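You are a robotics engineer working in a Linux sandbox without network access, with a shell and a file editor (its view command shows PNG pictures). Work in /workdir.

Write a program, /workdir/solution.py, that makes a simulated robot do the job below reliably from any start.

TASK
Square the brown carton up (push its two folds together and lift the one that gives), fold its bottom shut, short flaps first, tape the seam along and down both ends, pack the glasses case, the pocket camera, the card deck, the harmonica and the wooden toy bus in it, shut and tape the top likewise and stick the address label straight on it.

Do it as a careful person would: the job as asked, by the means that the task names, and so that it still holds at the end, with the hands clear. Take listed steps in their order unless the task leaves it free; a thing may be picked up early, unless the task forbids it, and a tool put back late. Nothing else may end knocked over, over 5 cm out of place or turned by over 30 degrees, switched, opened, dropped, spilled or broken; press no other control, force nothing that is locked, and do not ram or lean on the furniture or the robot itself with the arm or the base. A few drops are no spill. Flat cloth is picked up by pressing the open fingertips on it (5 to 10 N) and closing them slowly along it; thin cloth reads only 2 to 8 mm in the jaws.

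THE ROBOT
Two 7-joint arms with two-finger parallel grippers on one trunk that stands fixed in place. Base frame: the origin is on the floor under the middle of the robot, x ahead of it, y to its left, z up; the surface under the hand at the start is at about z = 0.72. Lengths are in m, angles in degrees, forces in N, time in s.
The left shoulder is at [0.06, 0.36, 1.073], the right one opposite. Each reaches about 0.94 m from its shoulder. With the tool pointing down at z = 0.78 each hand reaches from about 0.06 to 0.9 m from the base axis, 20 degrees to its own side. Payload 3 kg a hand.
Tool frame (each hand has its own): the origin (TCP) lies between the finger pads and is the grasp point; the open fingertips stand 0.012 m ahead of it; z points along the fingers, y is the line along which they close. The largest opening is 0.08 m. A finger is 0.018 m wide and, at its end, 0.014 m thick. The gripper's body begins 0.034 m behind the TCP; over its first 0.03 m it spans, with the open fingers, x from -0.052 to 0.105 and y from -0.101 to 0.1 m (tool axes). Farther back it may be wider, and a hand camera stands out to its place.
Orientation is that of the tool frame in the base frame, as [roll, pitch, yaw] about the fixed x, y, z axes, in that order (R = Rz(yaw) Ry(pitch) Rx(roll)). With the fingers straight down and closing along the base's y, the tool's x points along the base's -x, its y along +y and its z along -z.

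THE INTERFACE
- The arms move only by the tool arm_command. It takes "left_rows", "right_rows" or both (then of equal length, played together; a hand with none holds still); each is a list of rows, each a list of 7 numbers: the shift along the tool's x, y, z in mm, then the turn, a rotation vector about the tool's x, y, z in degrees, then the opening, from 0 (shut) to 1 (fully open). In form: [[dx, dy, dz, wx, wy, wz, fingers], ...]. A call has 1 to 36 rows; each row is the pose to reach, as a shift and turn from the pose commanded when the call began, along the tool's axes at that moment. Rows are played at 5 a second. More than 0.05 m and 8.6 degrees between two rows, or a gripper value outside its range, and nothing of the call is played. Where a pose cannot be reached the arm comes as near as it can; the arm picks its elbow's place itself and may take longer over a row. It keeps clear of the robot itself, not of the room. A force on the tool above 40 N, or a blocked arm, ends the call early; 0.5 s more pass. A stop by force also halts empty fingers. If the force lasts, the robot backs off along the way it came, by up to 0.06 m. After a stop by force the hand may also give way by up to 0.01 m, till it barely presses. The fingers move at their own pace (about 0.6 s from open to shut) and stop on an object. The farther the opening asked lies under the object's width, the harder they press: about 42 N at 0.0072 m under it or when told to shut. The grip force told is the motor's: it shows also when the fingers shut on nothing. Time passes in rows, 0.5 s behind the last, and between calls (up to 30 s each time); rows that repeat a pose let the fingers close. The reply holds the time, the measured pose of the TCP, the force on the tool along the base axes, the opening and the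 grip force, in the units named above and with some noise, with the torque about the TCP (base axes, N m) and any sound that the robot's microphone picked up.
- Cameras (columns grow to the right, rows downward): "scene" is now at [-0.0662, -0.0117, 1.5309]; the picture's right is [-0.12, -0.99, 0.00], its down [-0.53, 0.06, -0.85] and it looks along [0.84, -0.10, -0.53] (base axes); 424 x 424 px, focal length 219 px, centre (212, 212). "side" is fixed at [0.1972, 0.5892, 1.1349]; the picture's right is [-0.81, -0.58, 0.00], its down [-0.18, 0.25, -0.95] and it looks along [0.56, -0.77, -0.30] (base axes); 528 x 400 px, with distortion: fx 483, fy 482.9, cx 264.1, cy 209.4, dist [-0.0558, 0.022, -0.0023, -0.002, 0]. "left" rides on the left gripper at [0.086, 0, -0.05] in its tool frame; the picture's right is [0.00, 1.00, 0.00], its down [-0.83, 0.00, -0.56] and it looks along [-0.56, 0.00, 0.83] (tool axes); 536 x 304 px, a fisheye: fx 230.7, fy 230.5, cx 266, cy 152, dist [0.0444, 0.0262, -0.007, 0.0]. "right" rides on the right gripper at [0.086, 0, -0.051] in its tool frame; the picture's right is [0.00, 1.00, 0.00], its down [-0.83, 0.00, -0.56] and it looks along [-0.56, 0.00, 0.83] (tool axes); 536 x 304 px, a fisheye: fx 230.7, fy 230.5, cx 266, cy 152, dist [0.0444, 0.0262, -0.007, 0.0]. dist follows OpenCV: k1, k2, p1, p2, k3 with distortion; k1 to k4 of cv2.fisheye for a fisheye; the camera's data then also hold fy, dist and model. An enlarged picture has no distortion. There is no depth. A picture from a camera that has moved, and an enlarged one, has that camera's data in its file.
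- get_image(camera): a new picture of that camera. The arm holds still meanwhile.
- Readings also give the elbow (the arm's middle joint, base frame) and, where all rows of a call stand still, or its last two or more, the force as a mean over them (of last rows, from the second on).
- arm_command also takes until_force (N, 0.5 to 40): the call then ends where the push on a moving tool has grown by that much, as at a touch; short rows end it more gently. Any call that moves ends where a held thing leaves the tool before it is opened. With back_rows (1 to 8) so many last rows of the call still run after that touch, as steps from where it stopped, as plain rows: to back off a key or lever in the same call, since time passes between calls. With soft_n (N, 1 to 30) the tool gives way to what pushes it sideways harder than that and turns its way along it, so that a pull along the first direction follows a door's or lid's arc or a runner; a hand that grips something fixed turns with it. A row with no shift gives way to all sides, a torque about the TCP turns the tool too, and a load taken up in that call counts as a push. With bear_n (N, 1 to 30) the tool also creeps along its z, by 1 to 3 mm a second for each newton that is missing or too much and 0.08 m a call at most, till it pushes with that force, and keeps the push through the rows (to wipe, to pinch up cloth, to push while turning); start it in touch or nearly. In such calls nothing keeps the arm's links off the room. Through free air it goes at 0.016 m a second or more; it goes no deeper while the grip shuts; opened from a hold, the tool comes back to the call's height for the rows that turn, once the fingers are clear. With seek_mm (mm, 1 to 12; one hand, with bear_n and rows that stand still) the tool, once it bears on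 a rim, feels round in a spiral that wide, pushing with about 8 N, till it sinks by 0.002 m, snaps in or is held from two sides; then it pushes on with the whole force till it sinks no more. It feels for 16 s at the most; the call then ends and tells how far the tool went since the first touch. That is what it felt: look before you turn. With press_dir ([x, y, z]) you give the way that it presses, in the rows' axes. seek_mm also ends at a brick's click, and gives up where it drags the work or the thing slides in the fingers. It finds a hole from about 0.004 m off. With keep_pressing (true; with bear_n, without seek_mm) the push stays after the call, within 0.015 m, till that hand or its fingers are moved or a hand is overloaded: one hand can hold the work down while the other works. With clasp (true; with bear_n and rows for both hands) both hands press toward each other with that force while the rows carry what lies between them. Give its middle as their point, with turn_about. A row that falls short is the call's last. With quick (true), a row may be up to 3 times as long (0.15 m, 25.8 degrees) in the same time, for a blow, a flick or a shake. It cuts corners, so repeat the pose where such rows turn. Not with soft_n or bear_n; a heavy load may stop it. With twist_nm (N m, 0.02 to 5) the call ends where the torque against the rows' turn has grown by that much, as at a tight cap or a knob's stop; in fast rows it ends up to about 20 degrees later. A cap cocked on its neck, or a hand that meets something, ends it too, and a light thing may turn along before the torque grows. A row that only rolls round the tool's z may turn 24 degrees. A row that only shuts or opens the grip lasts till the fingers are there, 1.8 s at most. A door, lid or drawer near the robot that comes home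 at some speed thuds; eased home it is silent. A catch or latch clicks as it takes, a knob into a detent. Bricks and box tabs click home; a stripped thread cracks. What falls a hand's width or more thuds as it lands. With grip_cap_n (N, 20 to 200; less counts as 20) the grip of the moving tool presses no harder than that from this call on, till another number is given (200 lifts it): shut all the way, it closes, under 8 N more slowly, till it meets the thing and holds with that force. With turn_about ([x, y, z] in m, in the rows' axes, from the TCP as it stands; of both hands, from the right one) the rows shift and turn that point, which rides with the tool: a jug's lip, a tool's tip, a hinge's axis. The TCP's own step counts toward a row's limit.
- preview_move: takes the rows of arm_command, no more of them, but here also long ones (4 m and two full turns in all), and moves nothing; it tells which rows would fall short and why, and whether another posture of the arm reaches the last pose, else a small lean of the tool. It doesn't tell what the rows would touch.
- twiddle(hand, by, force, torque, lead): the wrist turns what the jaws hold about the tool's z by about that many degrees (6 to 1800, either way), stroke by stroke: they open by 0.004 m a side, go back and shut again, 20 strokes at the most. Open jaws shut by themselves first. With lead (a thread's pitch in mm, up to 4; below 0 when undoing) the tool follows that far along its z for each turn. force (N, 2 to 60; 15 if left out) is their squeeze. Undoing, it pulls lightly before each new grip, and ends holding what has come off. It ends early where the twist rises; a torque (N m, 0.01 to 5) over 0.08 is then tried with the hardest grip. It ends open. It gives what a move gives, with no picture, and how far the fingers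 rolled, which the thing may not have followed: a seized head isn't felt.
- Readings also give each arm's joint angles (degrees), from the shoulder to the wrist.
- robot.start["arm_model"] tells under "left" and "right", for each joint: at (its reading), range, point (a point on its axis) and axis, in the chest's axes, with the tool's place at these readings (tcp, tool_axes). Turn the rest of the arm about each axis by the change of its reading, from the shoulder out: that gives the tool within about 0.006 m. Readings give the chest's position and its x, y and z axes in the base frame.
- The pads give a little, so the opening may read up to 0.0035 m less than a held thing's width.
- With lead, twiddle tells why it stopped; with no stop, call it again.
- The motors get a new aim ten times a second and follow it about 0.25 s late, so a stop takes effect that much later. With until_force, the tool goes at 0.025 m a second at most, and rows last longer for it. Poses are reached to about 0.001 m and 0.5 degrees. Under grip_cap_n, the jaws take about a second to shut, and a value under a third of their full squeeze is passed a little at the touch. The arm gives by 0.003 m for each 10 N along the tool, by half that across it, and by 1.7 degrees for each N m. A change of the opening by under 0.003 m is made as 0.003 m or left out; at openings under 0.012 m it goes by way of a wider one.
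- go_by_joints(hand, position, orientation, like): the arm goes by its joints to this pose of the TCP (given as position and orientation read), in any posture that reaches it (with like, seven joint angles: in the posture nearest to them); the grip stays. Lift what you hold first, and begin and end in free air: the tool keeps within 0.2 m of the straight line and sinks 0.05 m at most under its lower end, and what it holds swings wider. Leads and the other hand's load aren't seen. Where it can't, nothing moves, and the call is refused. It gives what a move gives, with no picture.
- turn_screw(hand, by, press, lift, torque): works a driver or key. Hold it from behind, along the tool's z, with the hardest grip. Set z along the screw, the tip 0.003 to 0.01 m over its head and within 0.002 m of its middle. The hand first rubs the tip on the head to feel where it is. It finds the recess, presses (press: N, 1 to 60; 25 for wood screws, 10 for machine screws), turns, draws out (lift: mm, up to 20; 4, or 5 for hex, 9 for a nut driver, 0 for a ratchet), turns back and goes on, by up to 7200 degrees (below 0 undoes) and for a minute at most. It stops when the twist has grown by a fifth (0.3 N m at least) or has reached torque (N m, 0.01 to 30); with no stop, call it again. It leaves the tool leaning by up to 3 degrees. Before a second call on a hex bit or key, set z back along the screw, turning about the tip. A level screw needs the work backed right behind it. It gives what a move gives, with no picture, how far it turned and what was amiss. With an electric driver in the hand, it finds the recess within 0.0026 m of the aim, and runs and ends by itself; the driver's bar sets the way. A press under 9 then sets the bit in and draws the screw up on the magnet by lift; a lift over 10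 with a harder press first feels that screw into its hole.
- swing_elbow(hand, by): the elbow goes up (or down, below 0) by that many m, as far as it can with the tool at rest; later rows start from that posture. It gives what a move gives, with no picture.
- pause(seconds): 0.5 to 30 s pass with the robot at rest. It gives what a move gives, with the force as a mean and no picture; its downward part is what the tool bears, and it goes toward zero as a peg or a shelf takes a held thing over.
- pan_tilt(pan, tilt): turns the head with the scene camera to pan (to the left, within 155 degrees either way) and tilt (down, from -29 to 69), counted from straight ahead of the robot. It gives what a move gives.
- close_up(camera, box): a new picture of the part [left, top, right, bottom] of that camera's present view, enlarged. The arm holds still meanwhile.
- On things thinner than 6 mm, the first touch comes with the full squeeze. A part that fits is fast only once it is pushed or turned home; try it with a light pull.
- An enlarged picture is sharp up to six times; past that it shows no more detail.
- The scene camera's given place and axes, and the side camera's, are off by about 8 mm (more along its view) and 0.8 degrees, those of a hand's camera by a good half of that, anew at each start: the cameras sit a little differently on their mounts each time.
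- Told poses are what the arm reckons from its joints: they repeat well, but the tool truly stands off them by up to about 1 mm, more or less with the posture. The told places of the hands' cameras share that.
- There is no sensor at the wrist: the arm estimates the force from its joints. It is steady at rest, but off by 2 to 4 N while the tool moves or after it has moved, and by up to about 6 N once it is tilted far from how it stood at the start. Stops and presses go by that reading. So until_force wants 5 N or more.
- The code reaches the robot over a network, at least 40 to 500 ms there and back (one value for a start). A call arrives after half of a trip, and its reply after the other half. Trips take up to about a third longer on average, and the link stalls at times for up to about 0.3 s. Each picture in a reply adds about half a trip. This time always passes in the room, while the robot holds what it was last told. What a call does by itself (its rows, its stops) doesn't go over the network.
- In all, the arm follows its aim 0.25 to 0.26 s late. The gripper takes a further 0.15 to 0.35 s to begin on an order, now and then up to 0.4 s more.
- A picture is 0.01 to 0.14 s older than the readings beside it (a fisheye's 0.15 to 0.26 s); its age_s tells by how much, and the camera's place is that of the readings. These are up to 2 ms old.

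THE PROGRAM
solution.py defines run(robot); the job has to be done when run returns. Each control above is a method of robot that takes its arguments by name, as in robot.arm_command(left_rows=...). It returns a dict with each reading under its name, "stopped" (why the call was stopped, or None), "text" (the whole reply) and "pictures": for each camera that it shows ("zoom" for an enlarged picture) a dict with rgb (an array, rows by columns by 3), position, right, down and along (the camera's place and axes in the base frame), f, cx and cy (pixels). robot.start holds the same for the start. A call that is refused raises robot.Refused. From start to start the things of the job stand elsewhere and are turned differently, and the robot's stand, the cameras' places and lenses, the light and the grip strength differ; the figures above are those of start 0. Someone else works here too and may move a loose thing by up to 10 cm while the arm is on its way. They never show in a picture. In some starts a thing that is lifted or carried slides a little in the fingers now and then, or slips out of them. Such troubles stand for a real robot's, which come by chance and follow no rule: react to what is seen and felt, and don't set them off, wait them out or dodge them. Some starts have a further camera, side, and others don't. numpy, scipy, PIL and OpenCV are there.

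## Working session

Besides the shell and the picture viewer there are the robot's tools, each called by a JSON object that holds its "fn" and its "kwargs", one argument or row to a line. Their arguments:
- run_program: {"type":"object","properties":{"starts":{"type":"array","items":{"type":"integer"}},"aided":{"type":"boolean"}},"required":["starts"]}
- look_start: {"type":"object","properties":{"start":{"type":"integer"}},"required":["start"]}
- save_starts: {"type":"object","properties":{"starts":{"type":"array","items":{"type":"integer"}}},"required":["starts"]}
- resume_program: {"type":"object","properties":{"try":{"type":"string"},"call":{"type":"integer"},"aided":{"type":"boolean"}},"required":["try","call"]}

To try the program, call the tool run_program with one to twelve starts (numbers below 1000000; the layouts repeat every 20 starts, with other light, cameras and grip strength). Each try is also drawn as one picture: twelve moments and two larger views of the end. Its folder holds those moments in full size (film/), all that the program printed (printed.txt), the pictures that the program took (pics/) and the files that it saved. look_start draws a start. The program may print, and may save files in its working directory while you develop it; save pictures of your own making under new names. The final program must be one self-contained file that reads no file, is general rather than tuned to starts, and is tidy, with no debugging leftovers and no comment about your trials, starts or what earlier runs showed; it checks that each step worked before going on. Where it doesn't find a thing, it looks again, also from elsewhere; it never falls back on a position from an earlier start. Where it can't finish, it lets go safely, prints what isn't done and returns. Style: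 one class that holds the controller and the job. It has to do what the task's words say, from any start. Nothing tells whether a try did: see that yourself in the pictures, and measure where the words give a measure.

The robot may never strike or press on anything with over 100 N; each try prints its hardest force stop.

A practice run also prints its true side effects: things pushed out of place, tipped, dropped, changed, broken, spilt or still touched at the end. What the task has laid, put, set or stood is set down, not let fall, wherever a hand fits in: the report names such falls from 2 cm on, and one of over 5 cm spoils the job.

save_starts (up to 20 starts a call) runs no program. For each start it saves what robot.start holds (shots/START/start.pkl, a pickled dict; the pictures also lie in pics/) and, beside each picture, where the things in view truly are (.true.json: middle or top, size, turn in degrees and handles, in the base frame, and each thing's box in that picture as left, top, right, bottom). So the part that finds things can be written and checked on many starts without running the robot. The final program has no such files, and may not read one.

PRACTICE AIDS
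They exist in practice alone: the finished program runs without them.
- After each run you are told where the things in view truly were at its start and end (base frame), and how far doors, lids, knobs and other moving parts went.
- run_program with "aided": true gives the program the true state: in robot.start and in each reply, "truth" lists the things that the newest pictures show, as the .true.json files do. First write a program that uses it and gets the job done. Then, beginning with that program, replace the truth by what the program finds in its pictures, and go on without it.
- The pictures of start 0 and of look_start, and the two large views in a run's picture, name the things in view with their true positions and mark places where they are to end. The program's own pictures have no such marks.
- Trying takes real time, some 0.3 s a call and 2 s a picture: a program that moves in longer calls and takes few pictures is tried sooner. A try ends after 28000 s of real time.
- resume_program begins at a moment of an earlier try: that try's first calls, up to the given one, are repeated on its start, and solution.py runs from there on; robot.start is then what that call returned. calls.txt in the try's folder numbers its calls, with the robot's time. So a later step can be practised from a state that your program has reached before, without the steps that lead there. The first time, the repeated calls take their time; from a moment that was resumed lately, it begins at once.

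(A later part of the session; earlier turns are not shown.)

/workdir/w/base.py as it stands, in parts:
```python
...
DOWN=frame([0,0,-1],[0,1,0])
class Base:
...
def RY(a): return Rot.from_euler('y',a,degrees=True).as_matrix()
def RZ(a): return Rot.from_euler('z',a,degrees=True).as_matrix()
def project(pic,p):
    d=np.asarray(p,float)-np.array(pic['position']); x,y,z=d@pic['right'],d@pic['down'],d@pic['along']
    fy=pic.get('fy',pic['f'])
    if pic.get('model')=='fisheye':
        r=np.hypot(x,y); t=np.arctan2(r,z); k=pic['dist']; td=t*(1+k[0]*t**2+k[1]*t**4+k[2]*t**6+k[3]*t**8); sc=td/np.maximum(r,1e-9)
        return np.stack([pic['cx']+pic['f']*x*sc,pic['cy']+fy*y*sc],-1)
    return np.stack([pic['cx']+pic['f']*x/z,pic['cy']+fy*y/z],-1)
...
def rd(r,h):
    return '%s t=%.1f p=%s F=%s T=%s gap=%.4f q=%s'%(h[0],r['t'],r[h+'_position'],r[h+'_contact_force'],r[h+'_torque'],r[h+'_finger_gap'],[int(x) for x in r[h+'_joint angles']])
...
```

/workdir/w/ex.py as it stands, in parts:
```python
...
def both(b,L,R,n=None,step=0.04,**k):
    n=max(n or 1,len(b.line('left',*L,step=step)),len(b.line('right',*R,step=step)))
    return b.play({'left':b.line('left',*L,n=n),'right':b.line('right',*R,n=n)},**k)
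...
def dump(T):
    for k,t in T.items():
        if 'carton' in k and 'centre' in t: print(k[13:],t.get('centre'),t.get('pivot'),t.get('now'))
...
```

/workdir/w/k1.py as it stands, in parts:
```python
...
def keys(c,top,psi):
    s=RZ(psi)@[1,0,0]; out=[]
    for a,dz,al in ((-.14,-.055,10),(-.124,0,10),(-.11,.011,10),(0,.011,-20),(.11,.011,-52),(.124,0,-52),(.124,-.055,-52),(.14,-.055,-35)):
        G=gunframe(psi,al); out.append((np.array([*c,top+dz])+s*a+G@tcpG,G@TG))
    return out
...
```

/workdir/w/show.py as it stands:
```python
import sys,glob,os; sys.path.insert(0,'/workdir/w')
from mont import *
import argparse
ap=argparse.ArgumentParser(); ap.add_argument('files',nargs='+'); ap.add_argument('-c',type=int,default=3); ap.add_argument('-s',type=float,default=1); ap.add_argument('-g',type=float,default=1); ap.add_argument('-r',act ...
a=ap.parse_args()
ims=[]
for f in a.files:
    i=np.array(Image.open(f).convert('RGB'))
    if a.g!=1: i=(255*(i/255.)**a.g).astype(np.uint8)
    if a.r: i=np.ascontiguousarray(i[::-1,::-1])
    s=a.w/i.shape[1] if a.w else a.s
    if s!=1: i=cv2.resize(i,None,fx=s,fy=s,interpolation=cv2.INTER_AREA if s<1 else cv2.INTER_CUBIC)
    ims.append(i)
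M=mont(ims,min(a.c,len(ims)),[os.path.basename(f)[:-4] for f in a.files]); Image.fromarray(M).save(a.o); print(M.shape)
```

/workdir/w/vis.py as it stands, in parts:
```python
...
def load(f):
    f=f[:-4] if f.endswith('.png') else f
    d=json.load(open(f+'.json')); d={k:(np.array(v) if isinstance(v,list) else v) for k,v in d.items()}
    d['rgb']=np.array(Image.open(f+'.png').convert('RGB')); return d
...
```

View /workdir/w/v.png

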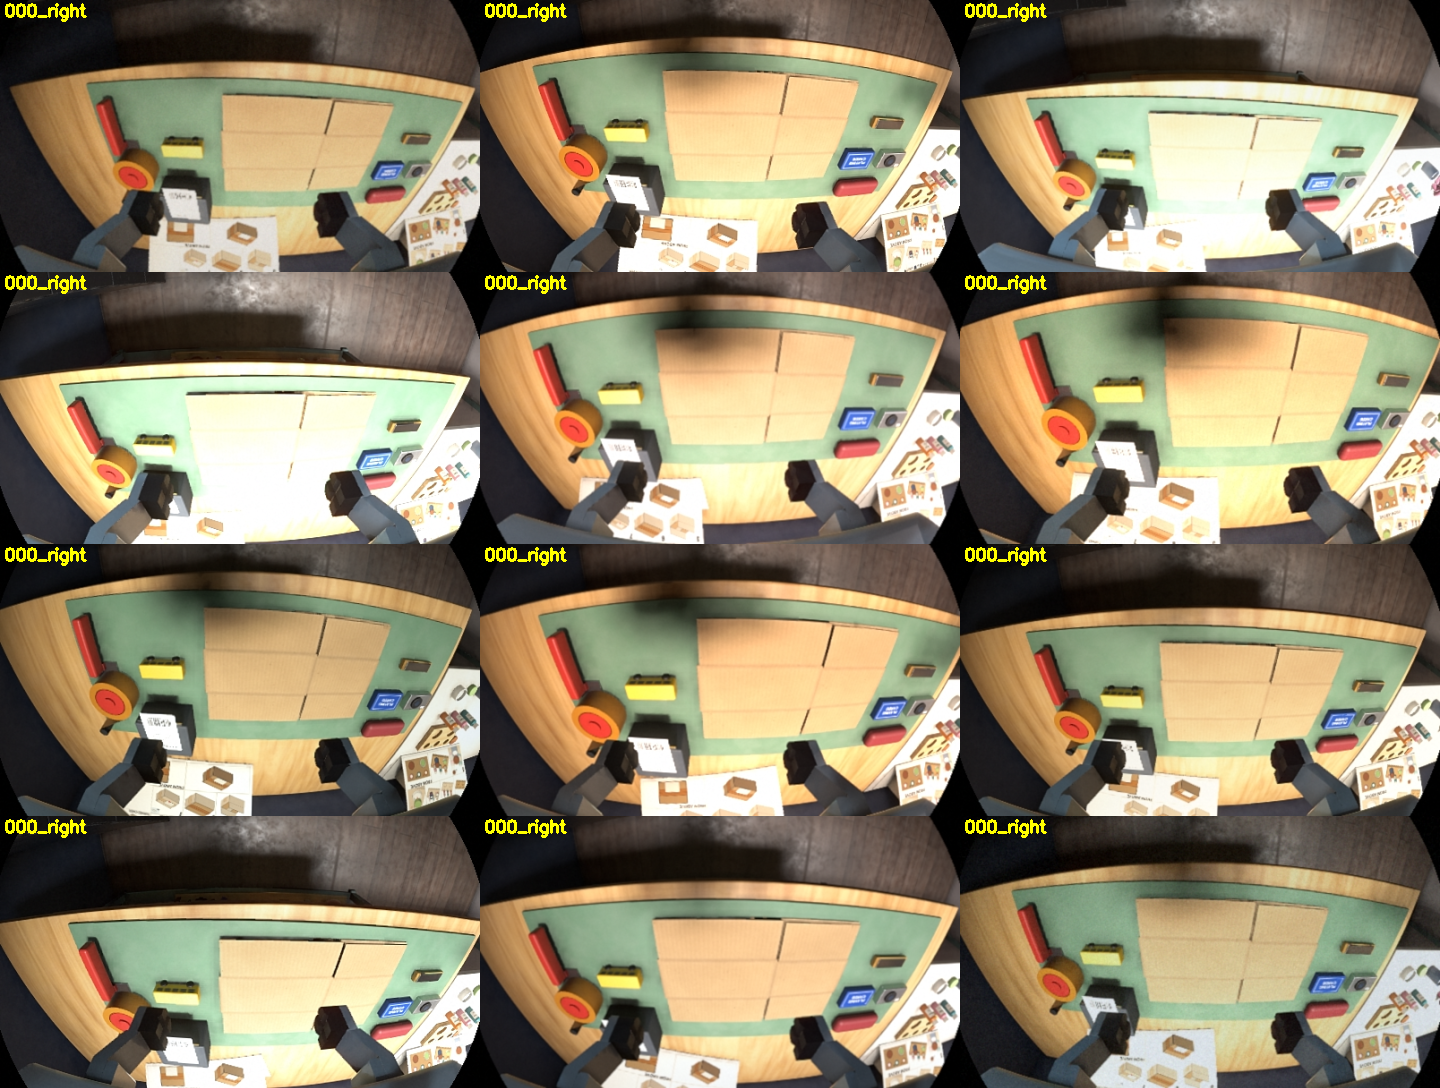

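```bash
cd /workdir
python - <<'EOF'
import json,pickle,numpy as np
for i in range(20):
    st=pickle.load(open(f'/workdir/shots/{i}/start.pkl','rb')); T={}
    for c in('scene','left','right'):
        T.update({t['name']:t for t in json.load(open(f'/workdir/shots/{i}/pics/000_{c}.true.json'))['things']})
    b=T['green work board']
    print(i,b['centre'],b['size'],b['yaw'],b['foot_top_z'],'L',np.round(st['left_position'],2),np.round(st['left_orientation']),'R',np.round(st['right_position'],2),np.round(st['right_orientation']),st['head pan, tilt'],round(st['pictures']['scene']['f']))
print(st.keys()); print({k:(v if k!='rgb' else v.shape) for k,v in st['pictures']['right'].items()}); print({k:(v if k!='rgb' else v.shape) for k,v in st['pictures']['scene'].items()}); print(T.keys()); print(T.get('red tape gun'),T.get('label feeder'))
EOF
cat w/base.py w/ex.py > solution.py; cat >> solution.py <<'EOF'
def run(robot):
    b=Base(robot); out=[]
    robot.pan_tilt(pan=-14,tilt=42)
    def shot(cam,box=None):
        r=robot.get_image(camera=cam) if box is None else robot.close_up(camera=cam,box=box)
        pic=list(r['pictures'].values())[0]; out.append(dict(cam=cam,zoom=box,pic=pic,truth=r.get('truth'),**{k:r[k] for k in r if k.endswith(('position','orientation'))}))
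        return pic
    V=lambda yaw,t:RZ(yaw)@RY(t)@DOWN
    both(b,([0.52,0.42,1.04],V(-30,0),1.0),([0.52,-0.62,1.04],V(30,0),1.0))
    pic=shot('scene'); u,v=project(pic,[0.735,-0.21,0.729]); h=0.55*pic['f']
    shot('scene',[int(u-h),int(v-h/2),int(u+h),int(v+h/2)]); shot('scene',[int(u-h/2),int(v-h/2),int(u+h/2),int(v+h/2)])
    for L,R in ((([0.66,0.10,1.0],V(0,12)),([0.66,-0.45,1.02],V(0,12))),
                (([0.73,0.12,0.98],V(-80,5)),([0.73,-0.50,1.0],V(80,5))),
                (([0.68,0.10,0.93],V(0,36)),([0.68,-0.48,0.95],V(0,36))),
                (([0.71,0.03,0.98],V(75,18)),([0.71,-0.46,1.0],V(-75,18)))):
        both(b,(*L,1.0),(*R,1.0)); robot.pause(seconds=0.5)
        for h in('left','right'): shot(h); print(rd(b.last,h))
    shot('left',[116,0,420,304])
    pickle.dump(out,open('views.pkl','wb'))
EOF
```

```text
0 [0.743, -0.216, 0.724] [0.94, 0.38, 0.009] -91.0 [0.72, 0.729] L [0.49 0.17 1.06] [-180.    0. -180.] R [ 0.51 -0.34  1.04] [-180.    0. -180.] [-6.9, 32.0] 219
1 [0.735, -0.21, 0.724] [0.94, 0.38, 0.009] -90.0 [0.72, 0.729] L [0.58 0.12 1.07] [-180.    0.  180.] R [ 0.48 -0.25  1.04] [ 180.    0. -180.] [-6.6, 35.9] 170
2 [0.738, -0.233, 0.724] [0.94, 0.38, 0.009] -91.0 [0.72, 0.729] L [0.59 0.14 0.97] [-180.    0.  180.] R [ 0.56 -0.3   1.03] [-180.    0. -180.] [-11.2, 39.6] 217
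3 [0.745, -0.242, 0.724] [0.94, 0.38, 0.009] -92.0 [0.72, 0.729] L [0.54 0.19 1.06] [180.   0. 180.] R [ 0.48 -0.31  1.03] [ 180.   -0. -180.] [-13.0, 51.0] 211
4 [0.743, -0.211, 0.724] [0.94, 0.38, 0.009] -91.0 [0.72, 0.729] L [0.61 0.12 1.03] [ 180.    0. -180.] R [ 0.57 -0.32  1.03] [180.   0. 180.] [-10.6, 30.5] 188
5 [0.732, -0.236, 0.724] [0.94, 0.38, 0.009] -90.0 [0.72, 0.729] L [0.41 0.59 0.98] [-180.    0.  180.] R [ 0.48 -0.3   1.  ] [180.   0. 180.] [-8.1, 33.2] 178
6 [0.73, -0.207, 0.724] [0.94, 0.38, 0.009] -90.0 [0.72, 0.729] L [0.49 0.14 1.05] [180.   0. 180.] R [ 0.48 -0.34  1.05] [180.   0. 180.] [-3.6, 37.8] 179
7 [0.735, -0.21, 0.724] [0.94, 0.38, 0.009] -90.0 [0.72, 0.729] L [0.53 0.16 1.07] [-180.    0.  180.] R [ 0.59 -0.27  1.03] [180.   0. 180.] [-11.1, 46.0] 196Traceback (most recent call last):
  File "<stdin>", line 6, in <module>
KeyError: 'green work board'
```

{"fn": "run_program", "kwargs": {
  "starts": [3,5,7,19],
  "aided": true
}}

```text
start 3: the program ran to its end; ended at 27 s after 22 calls; force stops 0; side effects: none; picture: runs/067_start3/film.png
truly, at the start (base frame, m): brown carton middle [0.719, -0.141, 0.731], turned -92.0 degrees; glasses case middle [0.893, 0.082, 0.746], turned -92.0 degrees; brown carton inside top [0.675, -0.139, 0.812], turned -92.0 degrees; pocket camera middle [0.796, 0.161, 0.743], turned -92.0 degrees; card deck middle [0.791, 0.04, 0.738], turned -92.0 degrees; harmonica middle [0.683, 0.09, 0.739], turned -92.0 degrees; wooden toy bus middle [0.695, -0.495, 0.746], turned -92.0 degrees; address label middle [0.825, -0.51, 0.804], turned -92.0 degrees; brown carton back bottom flap middle [0.622, -0.297, 0.74], turned to 0.0 degrees (shut 90.0, open 0.0); brown carton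 right bottom flap middle [0.624, -0.328, 0.734], turned to -0.0 degrees (shut 90.0, open 0.0); brown carton back wall middle [0.713, -0.301, 0.74], turned to 178.0 degrees (shut 90.0, open 0.0); brown carton front bottom flap middle [0.628, -0.138, 0.731], turned to 0.0 degrees (shut 90.0, open 0.0); brown carton left bottom flap middle [0.633, -0.108, 0.737], turned to 0.0 degrees (shut 90.0, open 0.0); green work board middle [0.745, -0.242, 0.724], turned -92.0 degrees; brown carton left wall middle [0.72, -0.111, 0.737], turned to 2.0 degrees (shut 90.0, open 0.0); brown carton back top flap middle [0.804, -0.304, 0.74], turned to 0.0 degrees (shut 90.0, open 0.0)
truly, at the end (base frame, m): brown carton middle [0.719, -0.141, 0.731], turned -92.0 degrees; glasses case middle [0.893, 0.082, 0.746], turned -92.0 degrees; brown carton inside top [0.675, -0.139, 0.812], turned -92.0 degrees; pocket camera middle [0.796, 0.161, 0.743], turned -92.0 degrees; card deck middle [0.791, 0.04, 0.738], turned -92.0 degrees; harmonica middle [0.683, 0.09, 0.739], turned -92.0 degrees; wooden toy bus middle [0.695, -0.495, 0.746], turned -92.0 degrees; address label middle [0.825, -0.51, 0.804], turned -92.0 degrees; label feeder middle [0.851, -0.512, 0.766], turned -92.0 degrees; brown carton left wall middle [0.72, -0.111, 0.737], turned to 2.0 degrees (shut 90.0, open 0.0); brown carton left bottom flap middle [0.633, -0.108, 0.737], turned to 0.0 degrees (shut 90.0, open 0.0); brown carton left top flap middle [0.808, -0.114, 0.737], turned to 0.0 degrees (shut 90.0, open 0.0); red tape gun middle [0.723, -0.636, 0.758], turned -2.0 degrees; brown carton back wall middle [0.713, -0.301, 0.74], turned to 178.0 degrees (shut 90.0, open 0.0); brown carton right bottom flap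 middle [0.624, -0.328, 0.734], turned to -0.0 degrees (shut 90.0, open 0.0); brown carton front bottom flap middle [0.628, -0.138, 0.731], turned to 0.0 degrees (shut 90.0, open 0.0)
truly, parts that move: brown carton back bottom flap turns from 90 (shut) to 0 (open) degrees: 0 at the start, 0 to 0 on the way, 0 at the end; brown carton right bottom flap turns from 90 (shut) to 0 (open) degrees: -0 at the start, -0 to -0 on the way, -0 at the end; brown carton back wall turns from 90 (shut) to 0 (open) degrees: 178 at the start, 178 to 178 on the way, 178 at the end; brown carton front bottom flap turns from 90 (shut) to 0 (open) degrees: 0 at the start, 0 to 0 on the way, 0 at the end; brown carton left bottom flap turns from 90 (shut) to 0 (open) degrees: 0 at the start, 0 to 0 on the way, 0 at the end; brown carton left wall turns from 90 (shut) to 0 (open) degrees: 2 at the start, 2 to 2 on the way, 2 at the end; brown carton back top flap turns from 90 (shut) to 0 (open) degrees: 0 at the start, 0 to 0 on the way, 0 at the end; top bedroom chest drawer slides from 0 (shut) to 313 (open) mm: 0 at the start, 0 to 0 on the way, 0 at the end
l t=8.6 p=[0.6601, 0.0994, 0.9997] F=[-0.6, -0.8, 0.7] T=[0.18, -0.16, 0.12] gap=0.0799 q=[20, 29, 2, 86, 3, 75, 21]
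r t=8.6 p=[0.6602, -0.449, 1.02] F=[0.4, -0.7, -1.1] T=[0.1, 0.18, -0.02] gap=0.0799 q=[2, 20, -11, 97, 1, 74, -9]
l t=13.9 p=[0.7297, 0.1202, 0.9797] F=[-0.3, -0.4, 0.7] T=[0.02, -0.1, -0.02] gap=0.0799 q=[12, 36, 11, 79, -11, 67, -53]
r t=13.9 p=[0.7301, -0.4987, 1.0006] F=[-1.9, -0.9, -0.5] T=[-0.06, -0.06, -0.06] gap=0.0799 q=[-9, 27, -1, 90, -5, 62, -88]
l t=19.2 p=[0.6804, 0.1, 0.9307] F=[-0.7, -0.6, 0.6] T=[0.32, -0.27, -0.1] gap=0.0799 q=[17, 64, 4, 36, 8, 113, 21]
r t=19.2 p=[0.6799, -0.4789, 0.9504] F=[1.8, -1.8, 1.6] T=[0.21, 0.17, -0.11] gap=0.0799 q=[0, 48, -13, 62, 2, 105, -13]
l t=24.5 p=[0.7103, 0.0293, 0.9804] F=[-0.5, -0.4, 0.6] T=[-0.04, -0.02, -0.19] gap=0.0799 q=[26, 36, -4, 80, 23, 62, 87]
r t=24.5 p=[0.7103, -0.4592, 1.0008] F=[0.7, 1.0, 0.3] T=[-0.11, -0.05, -0.07] gap=0.0799 q=[5, 29, -23, 88, 28, 75, 49]

start 5: the program ran to its end; ended at 26 s after 22 calls; force stops 0; side effects: none; picture: runs/067_start5/film.png
truly, at the start (base frame, m): brown carton middle [0.701, -0.136, 0.731], turned -90.0 degrees; glasses case middle [0.864, 0.095, 0.746], turned -90.0 degrees; brown carton inside top [0.656, -0.136, 0.812], turned -90.0 degrees; pocket camera middle [0.764, 0.169, 0.743], turned -90.0 degrees; card deck middle [0.765, 0.048, 0.738], turned -90.0 degrees; harmonica middle [0.654, 0.094, 0.739], turned -90.0 degrees; wooden toy bus middle [0.694, -0.491, 0.746], turned -90.0 degrees; address label middle [0.824, -0.5, 0.804], turned -90.0 degrees; brown carton back bottom flap middle [0.611, -0.297, 0.74], turned to 0.0 degrees (shut 90.0, open 0.0); brown carton right bottom flap middle [0.615, -0.327, 0.734], turned to -0.0 degrees (shut 90.0, open 0.0); brown carton front bottom flap middle [0.61, -0.137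, 0.731], turned to 0.0 degrees (shut 90.0, open 0.0); brown carton back wall middle [0.702, -0.296, 0.74], turned to 178.0 degrees (shut 90.0, open 0.0); brown carton left bottom flap middle [0.613, -0.107, 0.737], turned to 0.0 degrees (shut 90.0, open 0.0); green work board middle [0.732, -0.236, 0.724], turned -90.0 degrees; brown carton left wall middle [0.701, -0.106, 0.737], turned to 2.0 degrees (shut 90.0, open 0.0); brown carton back top flap middle [0.794, -0.295, 0.74], turned to 0.0 degrees (shut 90.0, open 0.0)
truly, at the end (base frame, m): brown carton middle [0.701, -0.136, 0.731], turned -90.0 degrees; glasses case middle [0.864, 0.095, 0.746], turned -90.0 degrees; brown carton inside top [0.656, -0.136, 0.812], turned -90.0 degrees; pocket camera middle [0.764, 0.169, 0.743], turned -90.0 degrees; card deck middle [0.765, 0.048, 0.738], turned -90.0 degrees; harmonica middle [0.654, 0.094, 0.739], turned -90.0 degrees; wooden toy bus middle [0.694, -0.491, 0.746], turned -90.0 degrees; address label middle [0.824, -0.5, 0.804], turned -90.0 degrees; label feeder middle [0.85, -0.5, 0.766], turned -90.0 degrees; brown carton left wall middle [0.701, -0.106, 0.737], turned to 2.0 degrees (shut 90.0, open 0.0); brown carton left top flap middle [0.788, -0.105, 0.737], turned to 0.0 degrees (shut 90.0, open 0.0); brown carton left bottom flap middle [0.613, -0.107, 0.737], turned to 0.0 degrees (shut 90.0, open 0.0); red tape gun middle [0.728, -0.631, 0.758], turned 0.0 degrees; brown carton back wall middle [0.702, -0.296, 0.74], turned to 178.0 degrees (shut 90.0, open 0.0); brown carton front top flap middle [0.792, -0.135, 0.731], turned to 0.0 degrees (shut 90.0, open 0.0); brown carton right bottom flap middle [0.615, -0.327, 0.734], turned to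 -0.0 degrees (shut 90.0, open 0.0)
truly, parts that move: brown carton back bottom flap turns from 90 (shut) to 0 (open) degrees: 0 at the start, 0 to 0 on the way, 0 at the end; brown carton right bottom flap turns from 90 (shut) to 0 (open) degrees: -0 at the start, -0 to -0 on the way, -0 at the end; brown carton front bottom flap turns from 90 (shut) to 0 (open) degrees: 0 at the start, 0 to 0 on the way, 0 at the end; brown carton back wall turns from 90 (shut) to 0 (open) degrees: 178 at the start, 178 to 178 on the way, 178 at the end; brown carton left bottom flap turns from 90 (shut) to 0 (open) degrees: 0 at the start, 0 to 0 on the way, 0 at the end; brown carton left wall turns from 90 (shut) to 0 (open) degrees: 2 at the start, 2 to 2 on the way, 2 at the end; brown carton back top flap turns from 90 (shut) to 0 (open) degrees: 0 at the start, 0 to 0 on the way, 0 at the end; top bedroom chest drawer slides from 0 (shut) to 313 (open) mm: 0 at the start, 0 to 0 on the way, 0 at the end
l t=8.7 p=[0.6609, 0.101, 1.0014] F=[0.6, -0.4, -0.6] T=[0.18, 0.13, -0.1] gap=0.0801 q=[5, 30, 20, 86, -5, 76, 26]
r t=8.7 p=[0.66, -0.4499, 1.0207] F=[0.8, 0.5, -0.3] T=[-0.18, 0.16, 0.06] gap=0.0801 q=[2, 20, -11, 97, 1, 74, -10]
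l t=14.2 p=[0.7295, 0.1201, 0.9801] F=[-1.0, 0.2, -0.7] T=[0.09, 0.04, -0.02] gap=0.0801 q=[0, 39, 29, 79, -23, 70, -47]
r t=14.2 p=[0.7293, -0.5003, 1.0004] F=[-0.4, -1.1, -0.5] T=[-0.08, -0.03, 0.15] gap=0.0801 q=[-9, 27, -1, 90, -4, 61, -88]
l t=19.0 p=[0.6803, 0.0998, 0.9299] F=[1.7, -0.8, 1.0] T=[0.06, 0.15, -0.11] gap=0.0801 q=[12, 65, 18, 36, -2, 113, 24]
r t=19.0 p=[0.6797, -0.4805, 0.9506] F=[1.6, -0.3, 0.0] T=[0.07, 0.22, 0.01] gap=0.0801 q=[0, 48, -13, 61, 2, 105, -13]
l t=23.5 p=[0.7101, 0.0309, 0.9801] F=[0.4, -0.6, -1.3] T=[0.01, 0.2, -0.12] gap=0.0801 q=[13, 36, 12, 81, 12, 60, 92]
r t=23.5 p=[0.71, -0.4605, 1.0009] F=[-0.7, -1.0, -1.0] T=[0.27, -0.18, 0.02] gap=0.0801 q=[5, 29, -23, 88, 27, 75, 49]

start 7: the program ran to its end; ended at 26 s after 22 calls; force stops 0; side effects: none; picture: runs/067_start7/film.png
truly, at the start (base frame, m): brown carton middle [0.705, -0.11, 0.731], turned -90.0 degrees; glasses case middle [0.87, 0.12, 0.746], turned -90.0 degrees; brown carton inside top [0.66, -0.11, 0.812], turned -90.0 degrees; pocket camera middle [0.77, 0.195, 0.743], turned -90.0 degrees; card deck middle [0.77, 0.074, 0.738], turned -90.0 degrees; harmonica middle [0.66, 0.12, 0.739], turned -90.0 degrees; wooden toy bus middle [0.695, -0.465, 0.746], turned -90.0 degrees; address label middle [0.825, -0.475, 0.804], turned -90.0 degrees; brown carton back bottom flap middle [0.614, -0.27, 0.74], turned to 0.0 degrees (shut 90.0, open 0.0); brown carton right bottom flap middle [0.617, -0.3, 0.734], turned to -0.0 degrees (shut 90.0, open 0.0); brown carton back wall middle [0.705, -0.27, 0.74], turned to 178.0 degrees (shut 90.0, open 0.0); brown carton front bottom flap middle [0.614, -0.11, 0.731], turned to 0.0 degrees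 (shut 90.0, open 0.0); green work board middle [0.735, -0.21, 0.724], turned -90.0 degrees; brown carton left bottom flap middle [0.618, -0.08, 0.737], turned to 0.0 degrees (shut 90.0, open 0.0); brown carton back top flap middle [0.796, -0.27, 0.74], turned to 0.0 degrees (shut 90.0, open 0.0); brown carton left wall middle [0.705, -0.08, 0.737], turned to 2.0 degrees (shut 90.0, open 0.0)
truly, at the end (base frame, m): brown carton middle [0.705, -0.11, 0.731], turned -90.0 degrees; glasses case middle [0.87, 0.12, 0.746], turned -90.0 degrees; brown carton inside top [0.66, -0.11, 0.812], turned -90.0 degrees; pocket camera middle [0.77, 0.195, 0.743], turned -90.0 degrees; card deck middle [0.77, 0.074, 0.738], turned -90.0 degrees; harmonica middle [0.66, 0.12, 0.739], turned -90.0 degrees; wooden toy bus middle [0.695, -0.465, 0.746], turned -90.0 degrees; address label middle [0.825, -0.475, 0.804], turned -90.0 degrees; brown carton left wall middle [0.705, -0.08, 0.737], turned to 2.0 degrees (shut 90.0, open 0.0); label feeder middle [0.851, -0.475, 0.766], turned -90.0 degrees; brown carton left top flap middle [0.792, -0.08, 0.737], turned to 0.0 degrees (shut 90.0, open 0.0); brown carton left bottom flap middle [0.618, -0.08, 0.737], turned to 0.0 degrees (shut 90.0, open 0.0); red tape gun middle [0.728, -0.605, 0.758], turned 0.0 degrees; brown carton front top flap middle [0.796, -0.11, 0.731], turned to 0.0 degrees (shut 90.0, open 0.0); brown carton front bottom flap middle [0.614, -0.11, 0.731], turned to 0.0 degrees (shut 90.0, open 0.0); brown carton back wall middle [0.705, -0.27, 0.74], turned to 178.0 degrees (shut 90.0, open 0.0)
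truly, parts that move: brown carton back bottom flap turns from 90 (shut) to 0 (open) degrees: 0 at the start, 0 to 0 on the way, 0 at the end; brown carton right bottom flap turns from 90 (shut) to 0 (open) degrees: -0 at the start, -0 to -0 on the way, -0 at the end; brown carton back wall turns from 90 (shut) to 0 (open) degrees: 178 at the start, 178 to 178 on the way, 178 at the end; brown carton front bottom flap turns from 90 (shut) to 0 (open) degrees: 0 at the start, 0 to 0 on the way, 0 at the end; brown carton left bottom flap turns from 90 (shut) to 0 (open) degrees: 0 at the start, 0 to 0 on the way, 0 at the end; brown carton back top flap turns from 90 (shut) to 0 (open) degrees: 0 at the start, 0 to 0 on the way, 0 at the end; brown carton left wall turns from 90 (shut) to 0 (open) degrees: 2 at the start, 2 to 2 on the way, 2 at the end; top bedroom chest drawer slides from 0 (shut) to 313 (open) mm: 0 at the start, 0 to 0 on the way, 0 at the end
l t=8.3 p=[0.6602, 0.1005, 1.0004] F=[-2.2, 0.7, -1.8] T=[-0.09, 0.06, 0.19] gap=0.0800 q=[21, 28, 0, 86, 4, 75, 20]
r t=8.3 p=[0.6599, -0.45, 1.0198] F=[0.4, 0.5, 0.2] T=[-0.05, 0.16, 0.05] gap=0.0800 q=[0, 19, -8, 97, 1, 74, -9]
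l t=13.4 p=[0.7296, 0.121, 0.9808] F=[-1.0, 0.1, -0.1] T=[-0.17, 0.15, 0.05] gap=0.0800 q=[13, 35, 9, 79, -10, 67, -54]
r t=13.4 p=[0.7301, -0.5001, 0.9995] F=[-1.1, -0.4, -0.4] T=[0.05, -0.11, 0.09] gap=0.0800 q=[-11, 27, 0, 90, -6, 62, -87]
l t=19.1 p=[0.6795, 0.1002, 0.9298] F=[0.1, -0.6, -0.8] T=[0.14, 0.13, 0.02] gap=0.0800 q=[17, 63, 2, 37, 9, 112, 20]
r t=19.1 p=[0.68, -0.4798, 0.9501] F=[0.3, 0.4, 0.6] T=[-0.02, 0.08, 0.11] gap=0.0800 q=[-2, 48, -11, 61, 1, 105, -12]
l t=23.9 p=[0.7091, 0.0305, 0.9805] F=[-2.6, -0.3, 0.2] T=[0.1, -0.18, 0.08] gap=0.0800 q=[29, 36, -9, 81, 26, 63, 85]
r t=23.9 p=[0.7094, -0.4603, 1.0004] F=[1.3, -0.1, 1.3] T=[0.04, 0.13, 0.02] gap=0.0800 q=[2, 28, -19, 89, 25, 74, 50]

start 19: the program ran to its end; ended at 23 s after 22 calls; force stops 0; side effects: none; picture: runs/067_start19/film.png
truly, at the start (base frame, m): brown carton middle [0.718, -0.102, 0.731], turned -92.0 degrees; glasses case middle [0.891, 0.122, 0.746], turned -92.0 degrees; brown carton inside top [0.673, -0.1, 0.812], turned -92.0 degrees; pocket camera middle [0.794, 0.201, 0.743], turned -92.0 degrees; card deck middle [0.789, 0.08, 0.738], turned -92.0 degrees; harmonica middle [0.681, 0.13, 0.739], turned -92.0 degrees; wooden toy bus middle [0.695, -0.456, 0.746], turned -92.0 degrees; address label middle [0.825, -0.471, 0.804], turned -92.0 degrees; brown carton back bottom flap middle [0.621, -0.258, 0.74], turned to 0.0 degrees (shut 90.0, open 0.0); brown carton back wall middle [0.712, -0.262, 0.74], turned to 178.0 degrees (shut 90.0, open 0.0); brown carton front bottom flap middle [0.627, -0.098, 0.731], turned to 0.0 degrees (shut 90.0, open 0.0); brown carton left bottom flap middle [0.631, -0.068, 0.737], turned to 0.0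 degrees (shut 90.0, open 0.0); green work board middle [0.744, -0.203, 0.724], turned -92.0 degrees; brown carton left wall middle [0.719, -0.072, 0.737], turned to 2.0 degrees (shut 90.0, open 0.0); brown carton back top flap middle [0.803, -0.265, 0.74], turned to 0.0 degrees (shut 90.0, open 0.0); brown carton front top flap middle [0.809, -0.105, 0.731], turned to 0.0 degrees (shut 90.0, open 0.0)
truly, at the end (base frame, m): brown carton middle [0.718, -0.102, 0.731], turned -92.0 degrees; glasses case middle [0.891, 0.122, 0.746], turned -92.0 degrees; brown carton inside top [0.673, -0.1, 0.812], turned -92.0 degrees; pocket camera middle [0.794, 0.201, 0.743], turned -92.0 degrees; card deck middle [0.789, 0.08, 0.738], turned -92.0 degrees; harmonica middle [0.681, 0.13, 0.739], turned -92.0 degrees; wooden toy bus middle [0.695, -0.456, 0.746], turned -92.0 degrees; address label middle [0.825, -0.471, 0.804], turned -92.0 degrees; brown carton left wall middle [0.719, -0.072, 0.737], turned to 2.0 degrees (shut 90.0, open 0.0); brown carton left bottom flap middle [0.631, -0.068, 0.737], turned to 0.0 degrees (shut 90.0, open 0.0); label feeder middle [0.851, -0.472, 0.766], turned -92.0 degrees; red tape gun middle [0.724, -0.597, 0.758], turned -2.0 degrees; brown carton left top flap middle [0.806, -0.075, 0.737], turned to 0.0 degrees (shut 90.0, open 0.0); brown carton front bottom flap middle [0.627, -0.098, 0.731], turned to 0.0 degrees (shut 90.0, open 0.0); brown carton front top flap middle [0.809, -0.105, 0.731], turned to 0.0 degrees (shut 90.0, open 0.0); brown carton back wall middle [0.712, -0.262, 0.74], turned to 178.0 degrees (shut 90.0, open 0.0)
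truly, parts that move: brown carton back bottom flap turns from 90 (shut) to 0 (open) degrees: 0 at the start, 0 to 0 on the way, 0 at the end; brown carton back wall turns from 90 (shut) to 0 (open) degrees: 178 at the start, 178 to 178 on the way, 178 at the end; brown carton front bottom flap turns from 90 (shut) to 0 (open) degrees: 0 at the start, 0 to 0 on the way, 0 at the end; brown carton left bottom flap turns from 90 (shut) to 0 (open) degrees: 0 at the start, 0 to 0 on the way, 0 at the end; brown carton left wall turns from 90 (shut) to 0 (open) degrees: 2 at the start, 2 to 2 on the way, 2 at the end; brown carton back top flap turns from 90 (shut) to 0 (open) degrees: 0 at the start, 0 to 0 on the way, 0 at the end; brown carton front top flap turns from 90 (shut) to 0 (open) degrees: 0 at the start, 0 to 0 on the way, 0 at the end; top bedroom chest drawer slides from 0 (shut) to 313 (open) mm: 0 at the start, 0 to 0 on the way, 0 at the end
l t=8.3 p=[0.6599, 0.1, 0.9998] F=[1.4, 0.3, 0.1] T=[-0.02, -0.14, -0.1] gap=0.0799 q=[20, 29, 2, 86, 3, 75, 21]
r t=8.3 p=[0.66, -0.4498, 1.0199] F=[0.4, 0.9, 0.7] T=[0.0, 0.23, -0.02] gap=0.0799 q=[1, 19, -11, 97, 1, 74, -9]
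l t=12.5 p=[0.73, 0.12, 0.9805] F=[-0.2, -1.1, 0.4] T=[0.01, -0.32, -0.1] gap=0.0799 q=[12, 36, 11, 79, -11, 67, -53]
r t=12.5 p=[0.7294, -0.4998, 1.0005] F=[0.5, 0.8, 0.3] T=[-0.21, 0.11, -0.03] gap=0.0799 q=[-9, 27, -1, 90, -5, 62, -88]
l t=16.9 p=[0.6806, 0.0999, 0.9301] F=[2.2, 1.4, -1.4] T=[-0.09, 0.1, -0.01] gap=0.0799 q=[17, 64, 4, 36, 8, 113, 21]
r t=16.9 p=[0.6805, -0.4789, 0.9502] F=[2.9, 1.2, 0.1] T=[0.06, 0.5, 0.22] gap=0.0799 q=[-1, 49, -13, 61, 2, 105, -12]
l t=21.1 p=[0.7098, 0.0307, 0.9805] F=[0.8, 0.5, -0.4] T=[0.01, -0.15, -0.28] gap=0.0799 q=[26, 36, -4, 81, 23, 62, 87]
r t=21.1 p=[0.7097, -0.4595, 1.0002] F=[0.4, 0.1, 0.8] T=[-0.07, 0.2, 0.19] gap=0.0799 q=[5, 29, -22, 88, 27, 75, 49]
```

```bash
cd /workdir; ls runs/067_start5/pics/*.png; python w/show.py $(ls runs/067_start5/pics/*.png | tail -12) -c 3 -w 480; python -c "
import pickle
V=pickle.load(open('runs/067_start5/views.pkl','rb'))
for v in (V[0],V[1],V[2],V[3],V[-1]): print(v['zoom'],{k:(x if k!='rgb' else x.shape) for k,x in v['pic'].items()})"
```

```text
runs/067_start5/pics/000_left.png
runs/067_start5/pics/000_right.png
runs/067_start5/pics/000_scene.png
runs/067_start5/pics/000_side.png
runs/067_start5/pics/003_scene.png
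runs/067_start5/pics/004_zoom.png
runs/067_start5/pics/005_zoom.png
runs/067_start5/pics/009_left.png
runs/067_start5/pics/010_right.png
runs/067_start5/pics/014_left.png
runs/067_start5/pics/015_right.png
runs/067_start5/pics/018_left.png
runs/067_start5/pics/019_right.png
runs/067_start5/pics/023_left.png
runs/067_start5/pics/024_right.png
runs/067_start5/pics/025_zoom.png
(1920, 1440, 3)
None {'position': array([-0.0754, -0.0222,  1.5144]), 'right': array([-0.2429, -0.97  ,  0.    ]), 'down': array([-0.6486,  0.1624, -0.7436]), 'along': array([ 0.7213, -0.1806, -0.6687]), 'f': 178.4, 'cx': 212.0, 'cy': 212.0, 'age_s': 0.043, 'rgb': (424, 424, 3)}
[111, 167, 307, 265] {'position': array([-0.0754, -0.0222,  1.5144]), 'right': array([-0.2429, -0.97  ,  0.    ]), 'down': array([-0.6486,  0.1625, -0.7436]), 'along': array([ 0.7213, -0.1806, -0.6687]), 'f': 385.9, 'cx': 218.5, 'cy': 203.3, 'age_s': 0.039, 'rgb': (424, 424, 3)}
[160, 167, 258, 265] {'position': array([-0.0754, -0.0222,  1.5144]), 'right': array([-0.2429, -0.97  ,  0.    ]), 'down': array([-0.6486,  0.1625, -0.7436]), 'along': array([ 0.7213, -0.1806, -0.6687]), 'f': 771.8, 'cx': 225.0, 'cy': 194.7, 'age_s': 0.02, 'rgb': (424, 424, 3)}
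None {'position': array([0.5867, 0.1015, 1.0683]), 'right': array([ 1.2e-03,  1.0e+00, -1.0e-04]), 'down': array([ 0.925, -0.001,  0.38 ]), 'along': array([ 3.80e-01, -5.00e-04, -9.25e-01]), 'f': 230.7, 'cx': 266.0, 'cy': 152.0, 'fy': 230.5, 'dist': array([ 0.0444,  0.0262, -0.007 ,  0.    ]), 'model': 'fisheye', 'age_s': 0.236, 'rgb': (304, 536, 3)}
[116, 0, 420, 304] {'position': array([ 0.6934, -0.0325,  1.055 ]), 'right': array([-9.665e-01,  2.565e-01,  5.000e-04]), 'down': array([0.2467, 0.9291, 0.2752]), 'along': array([ 0.0701,  0.2661, -0.9614]), 'f': 305.8, 'cx': 263.2, 'cy': 267.8, 'age_s': 0.23, 'rgb': (536, 536, 3)}
```

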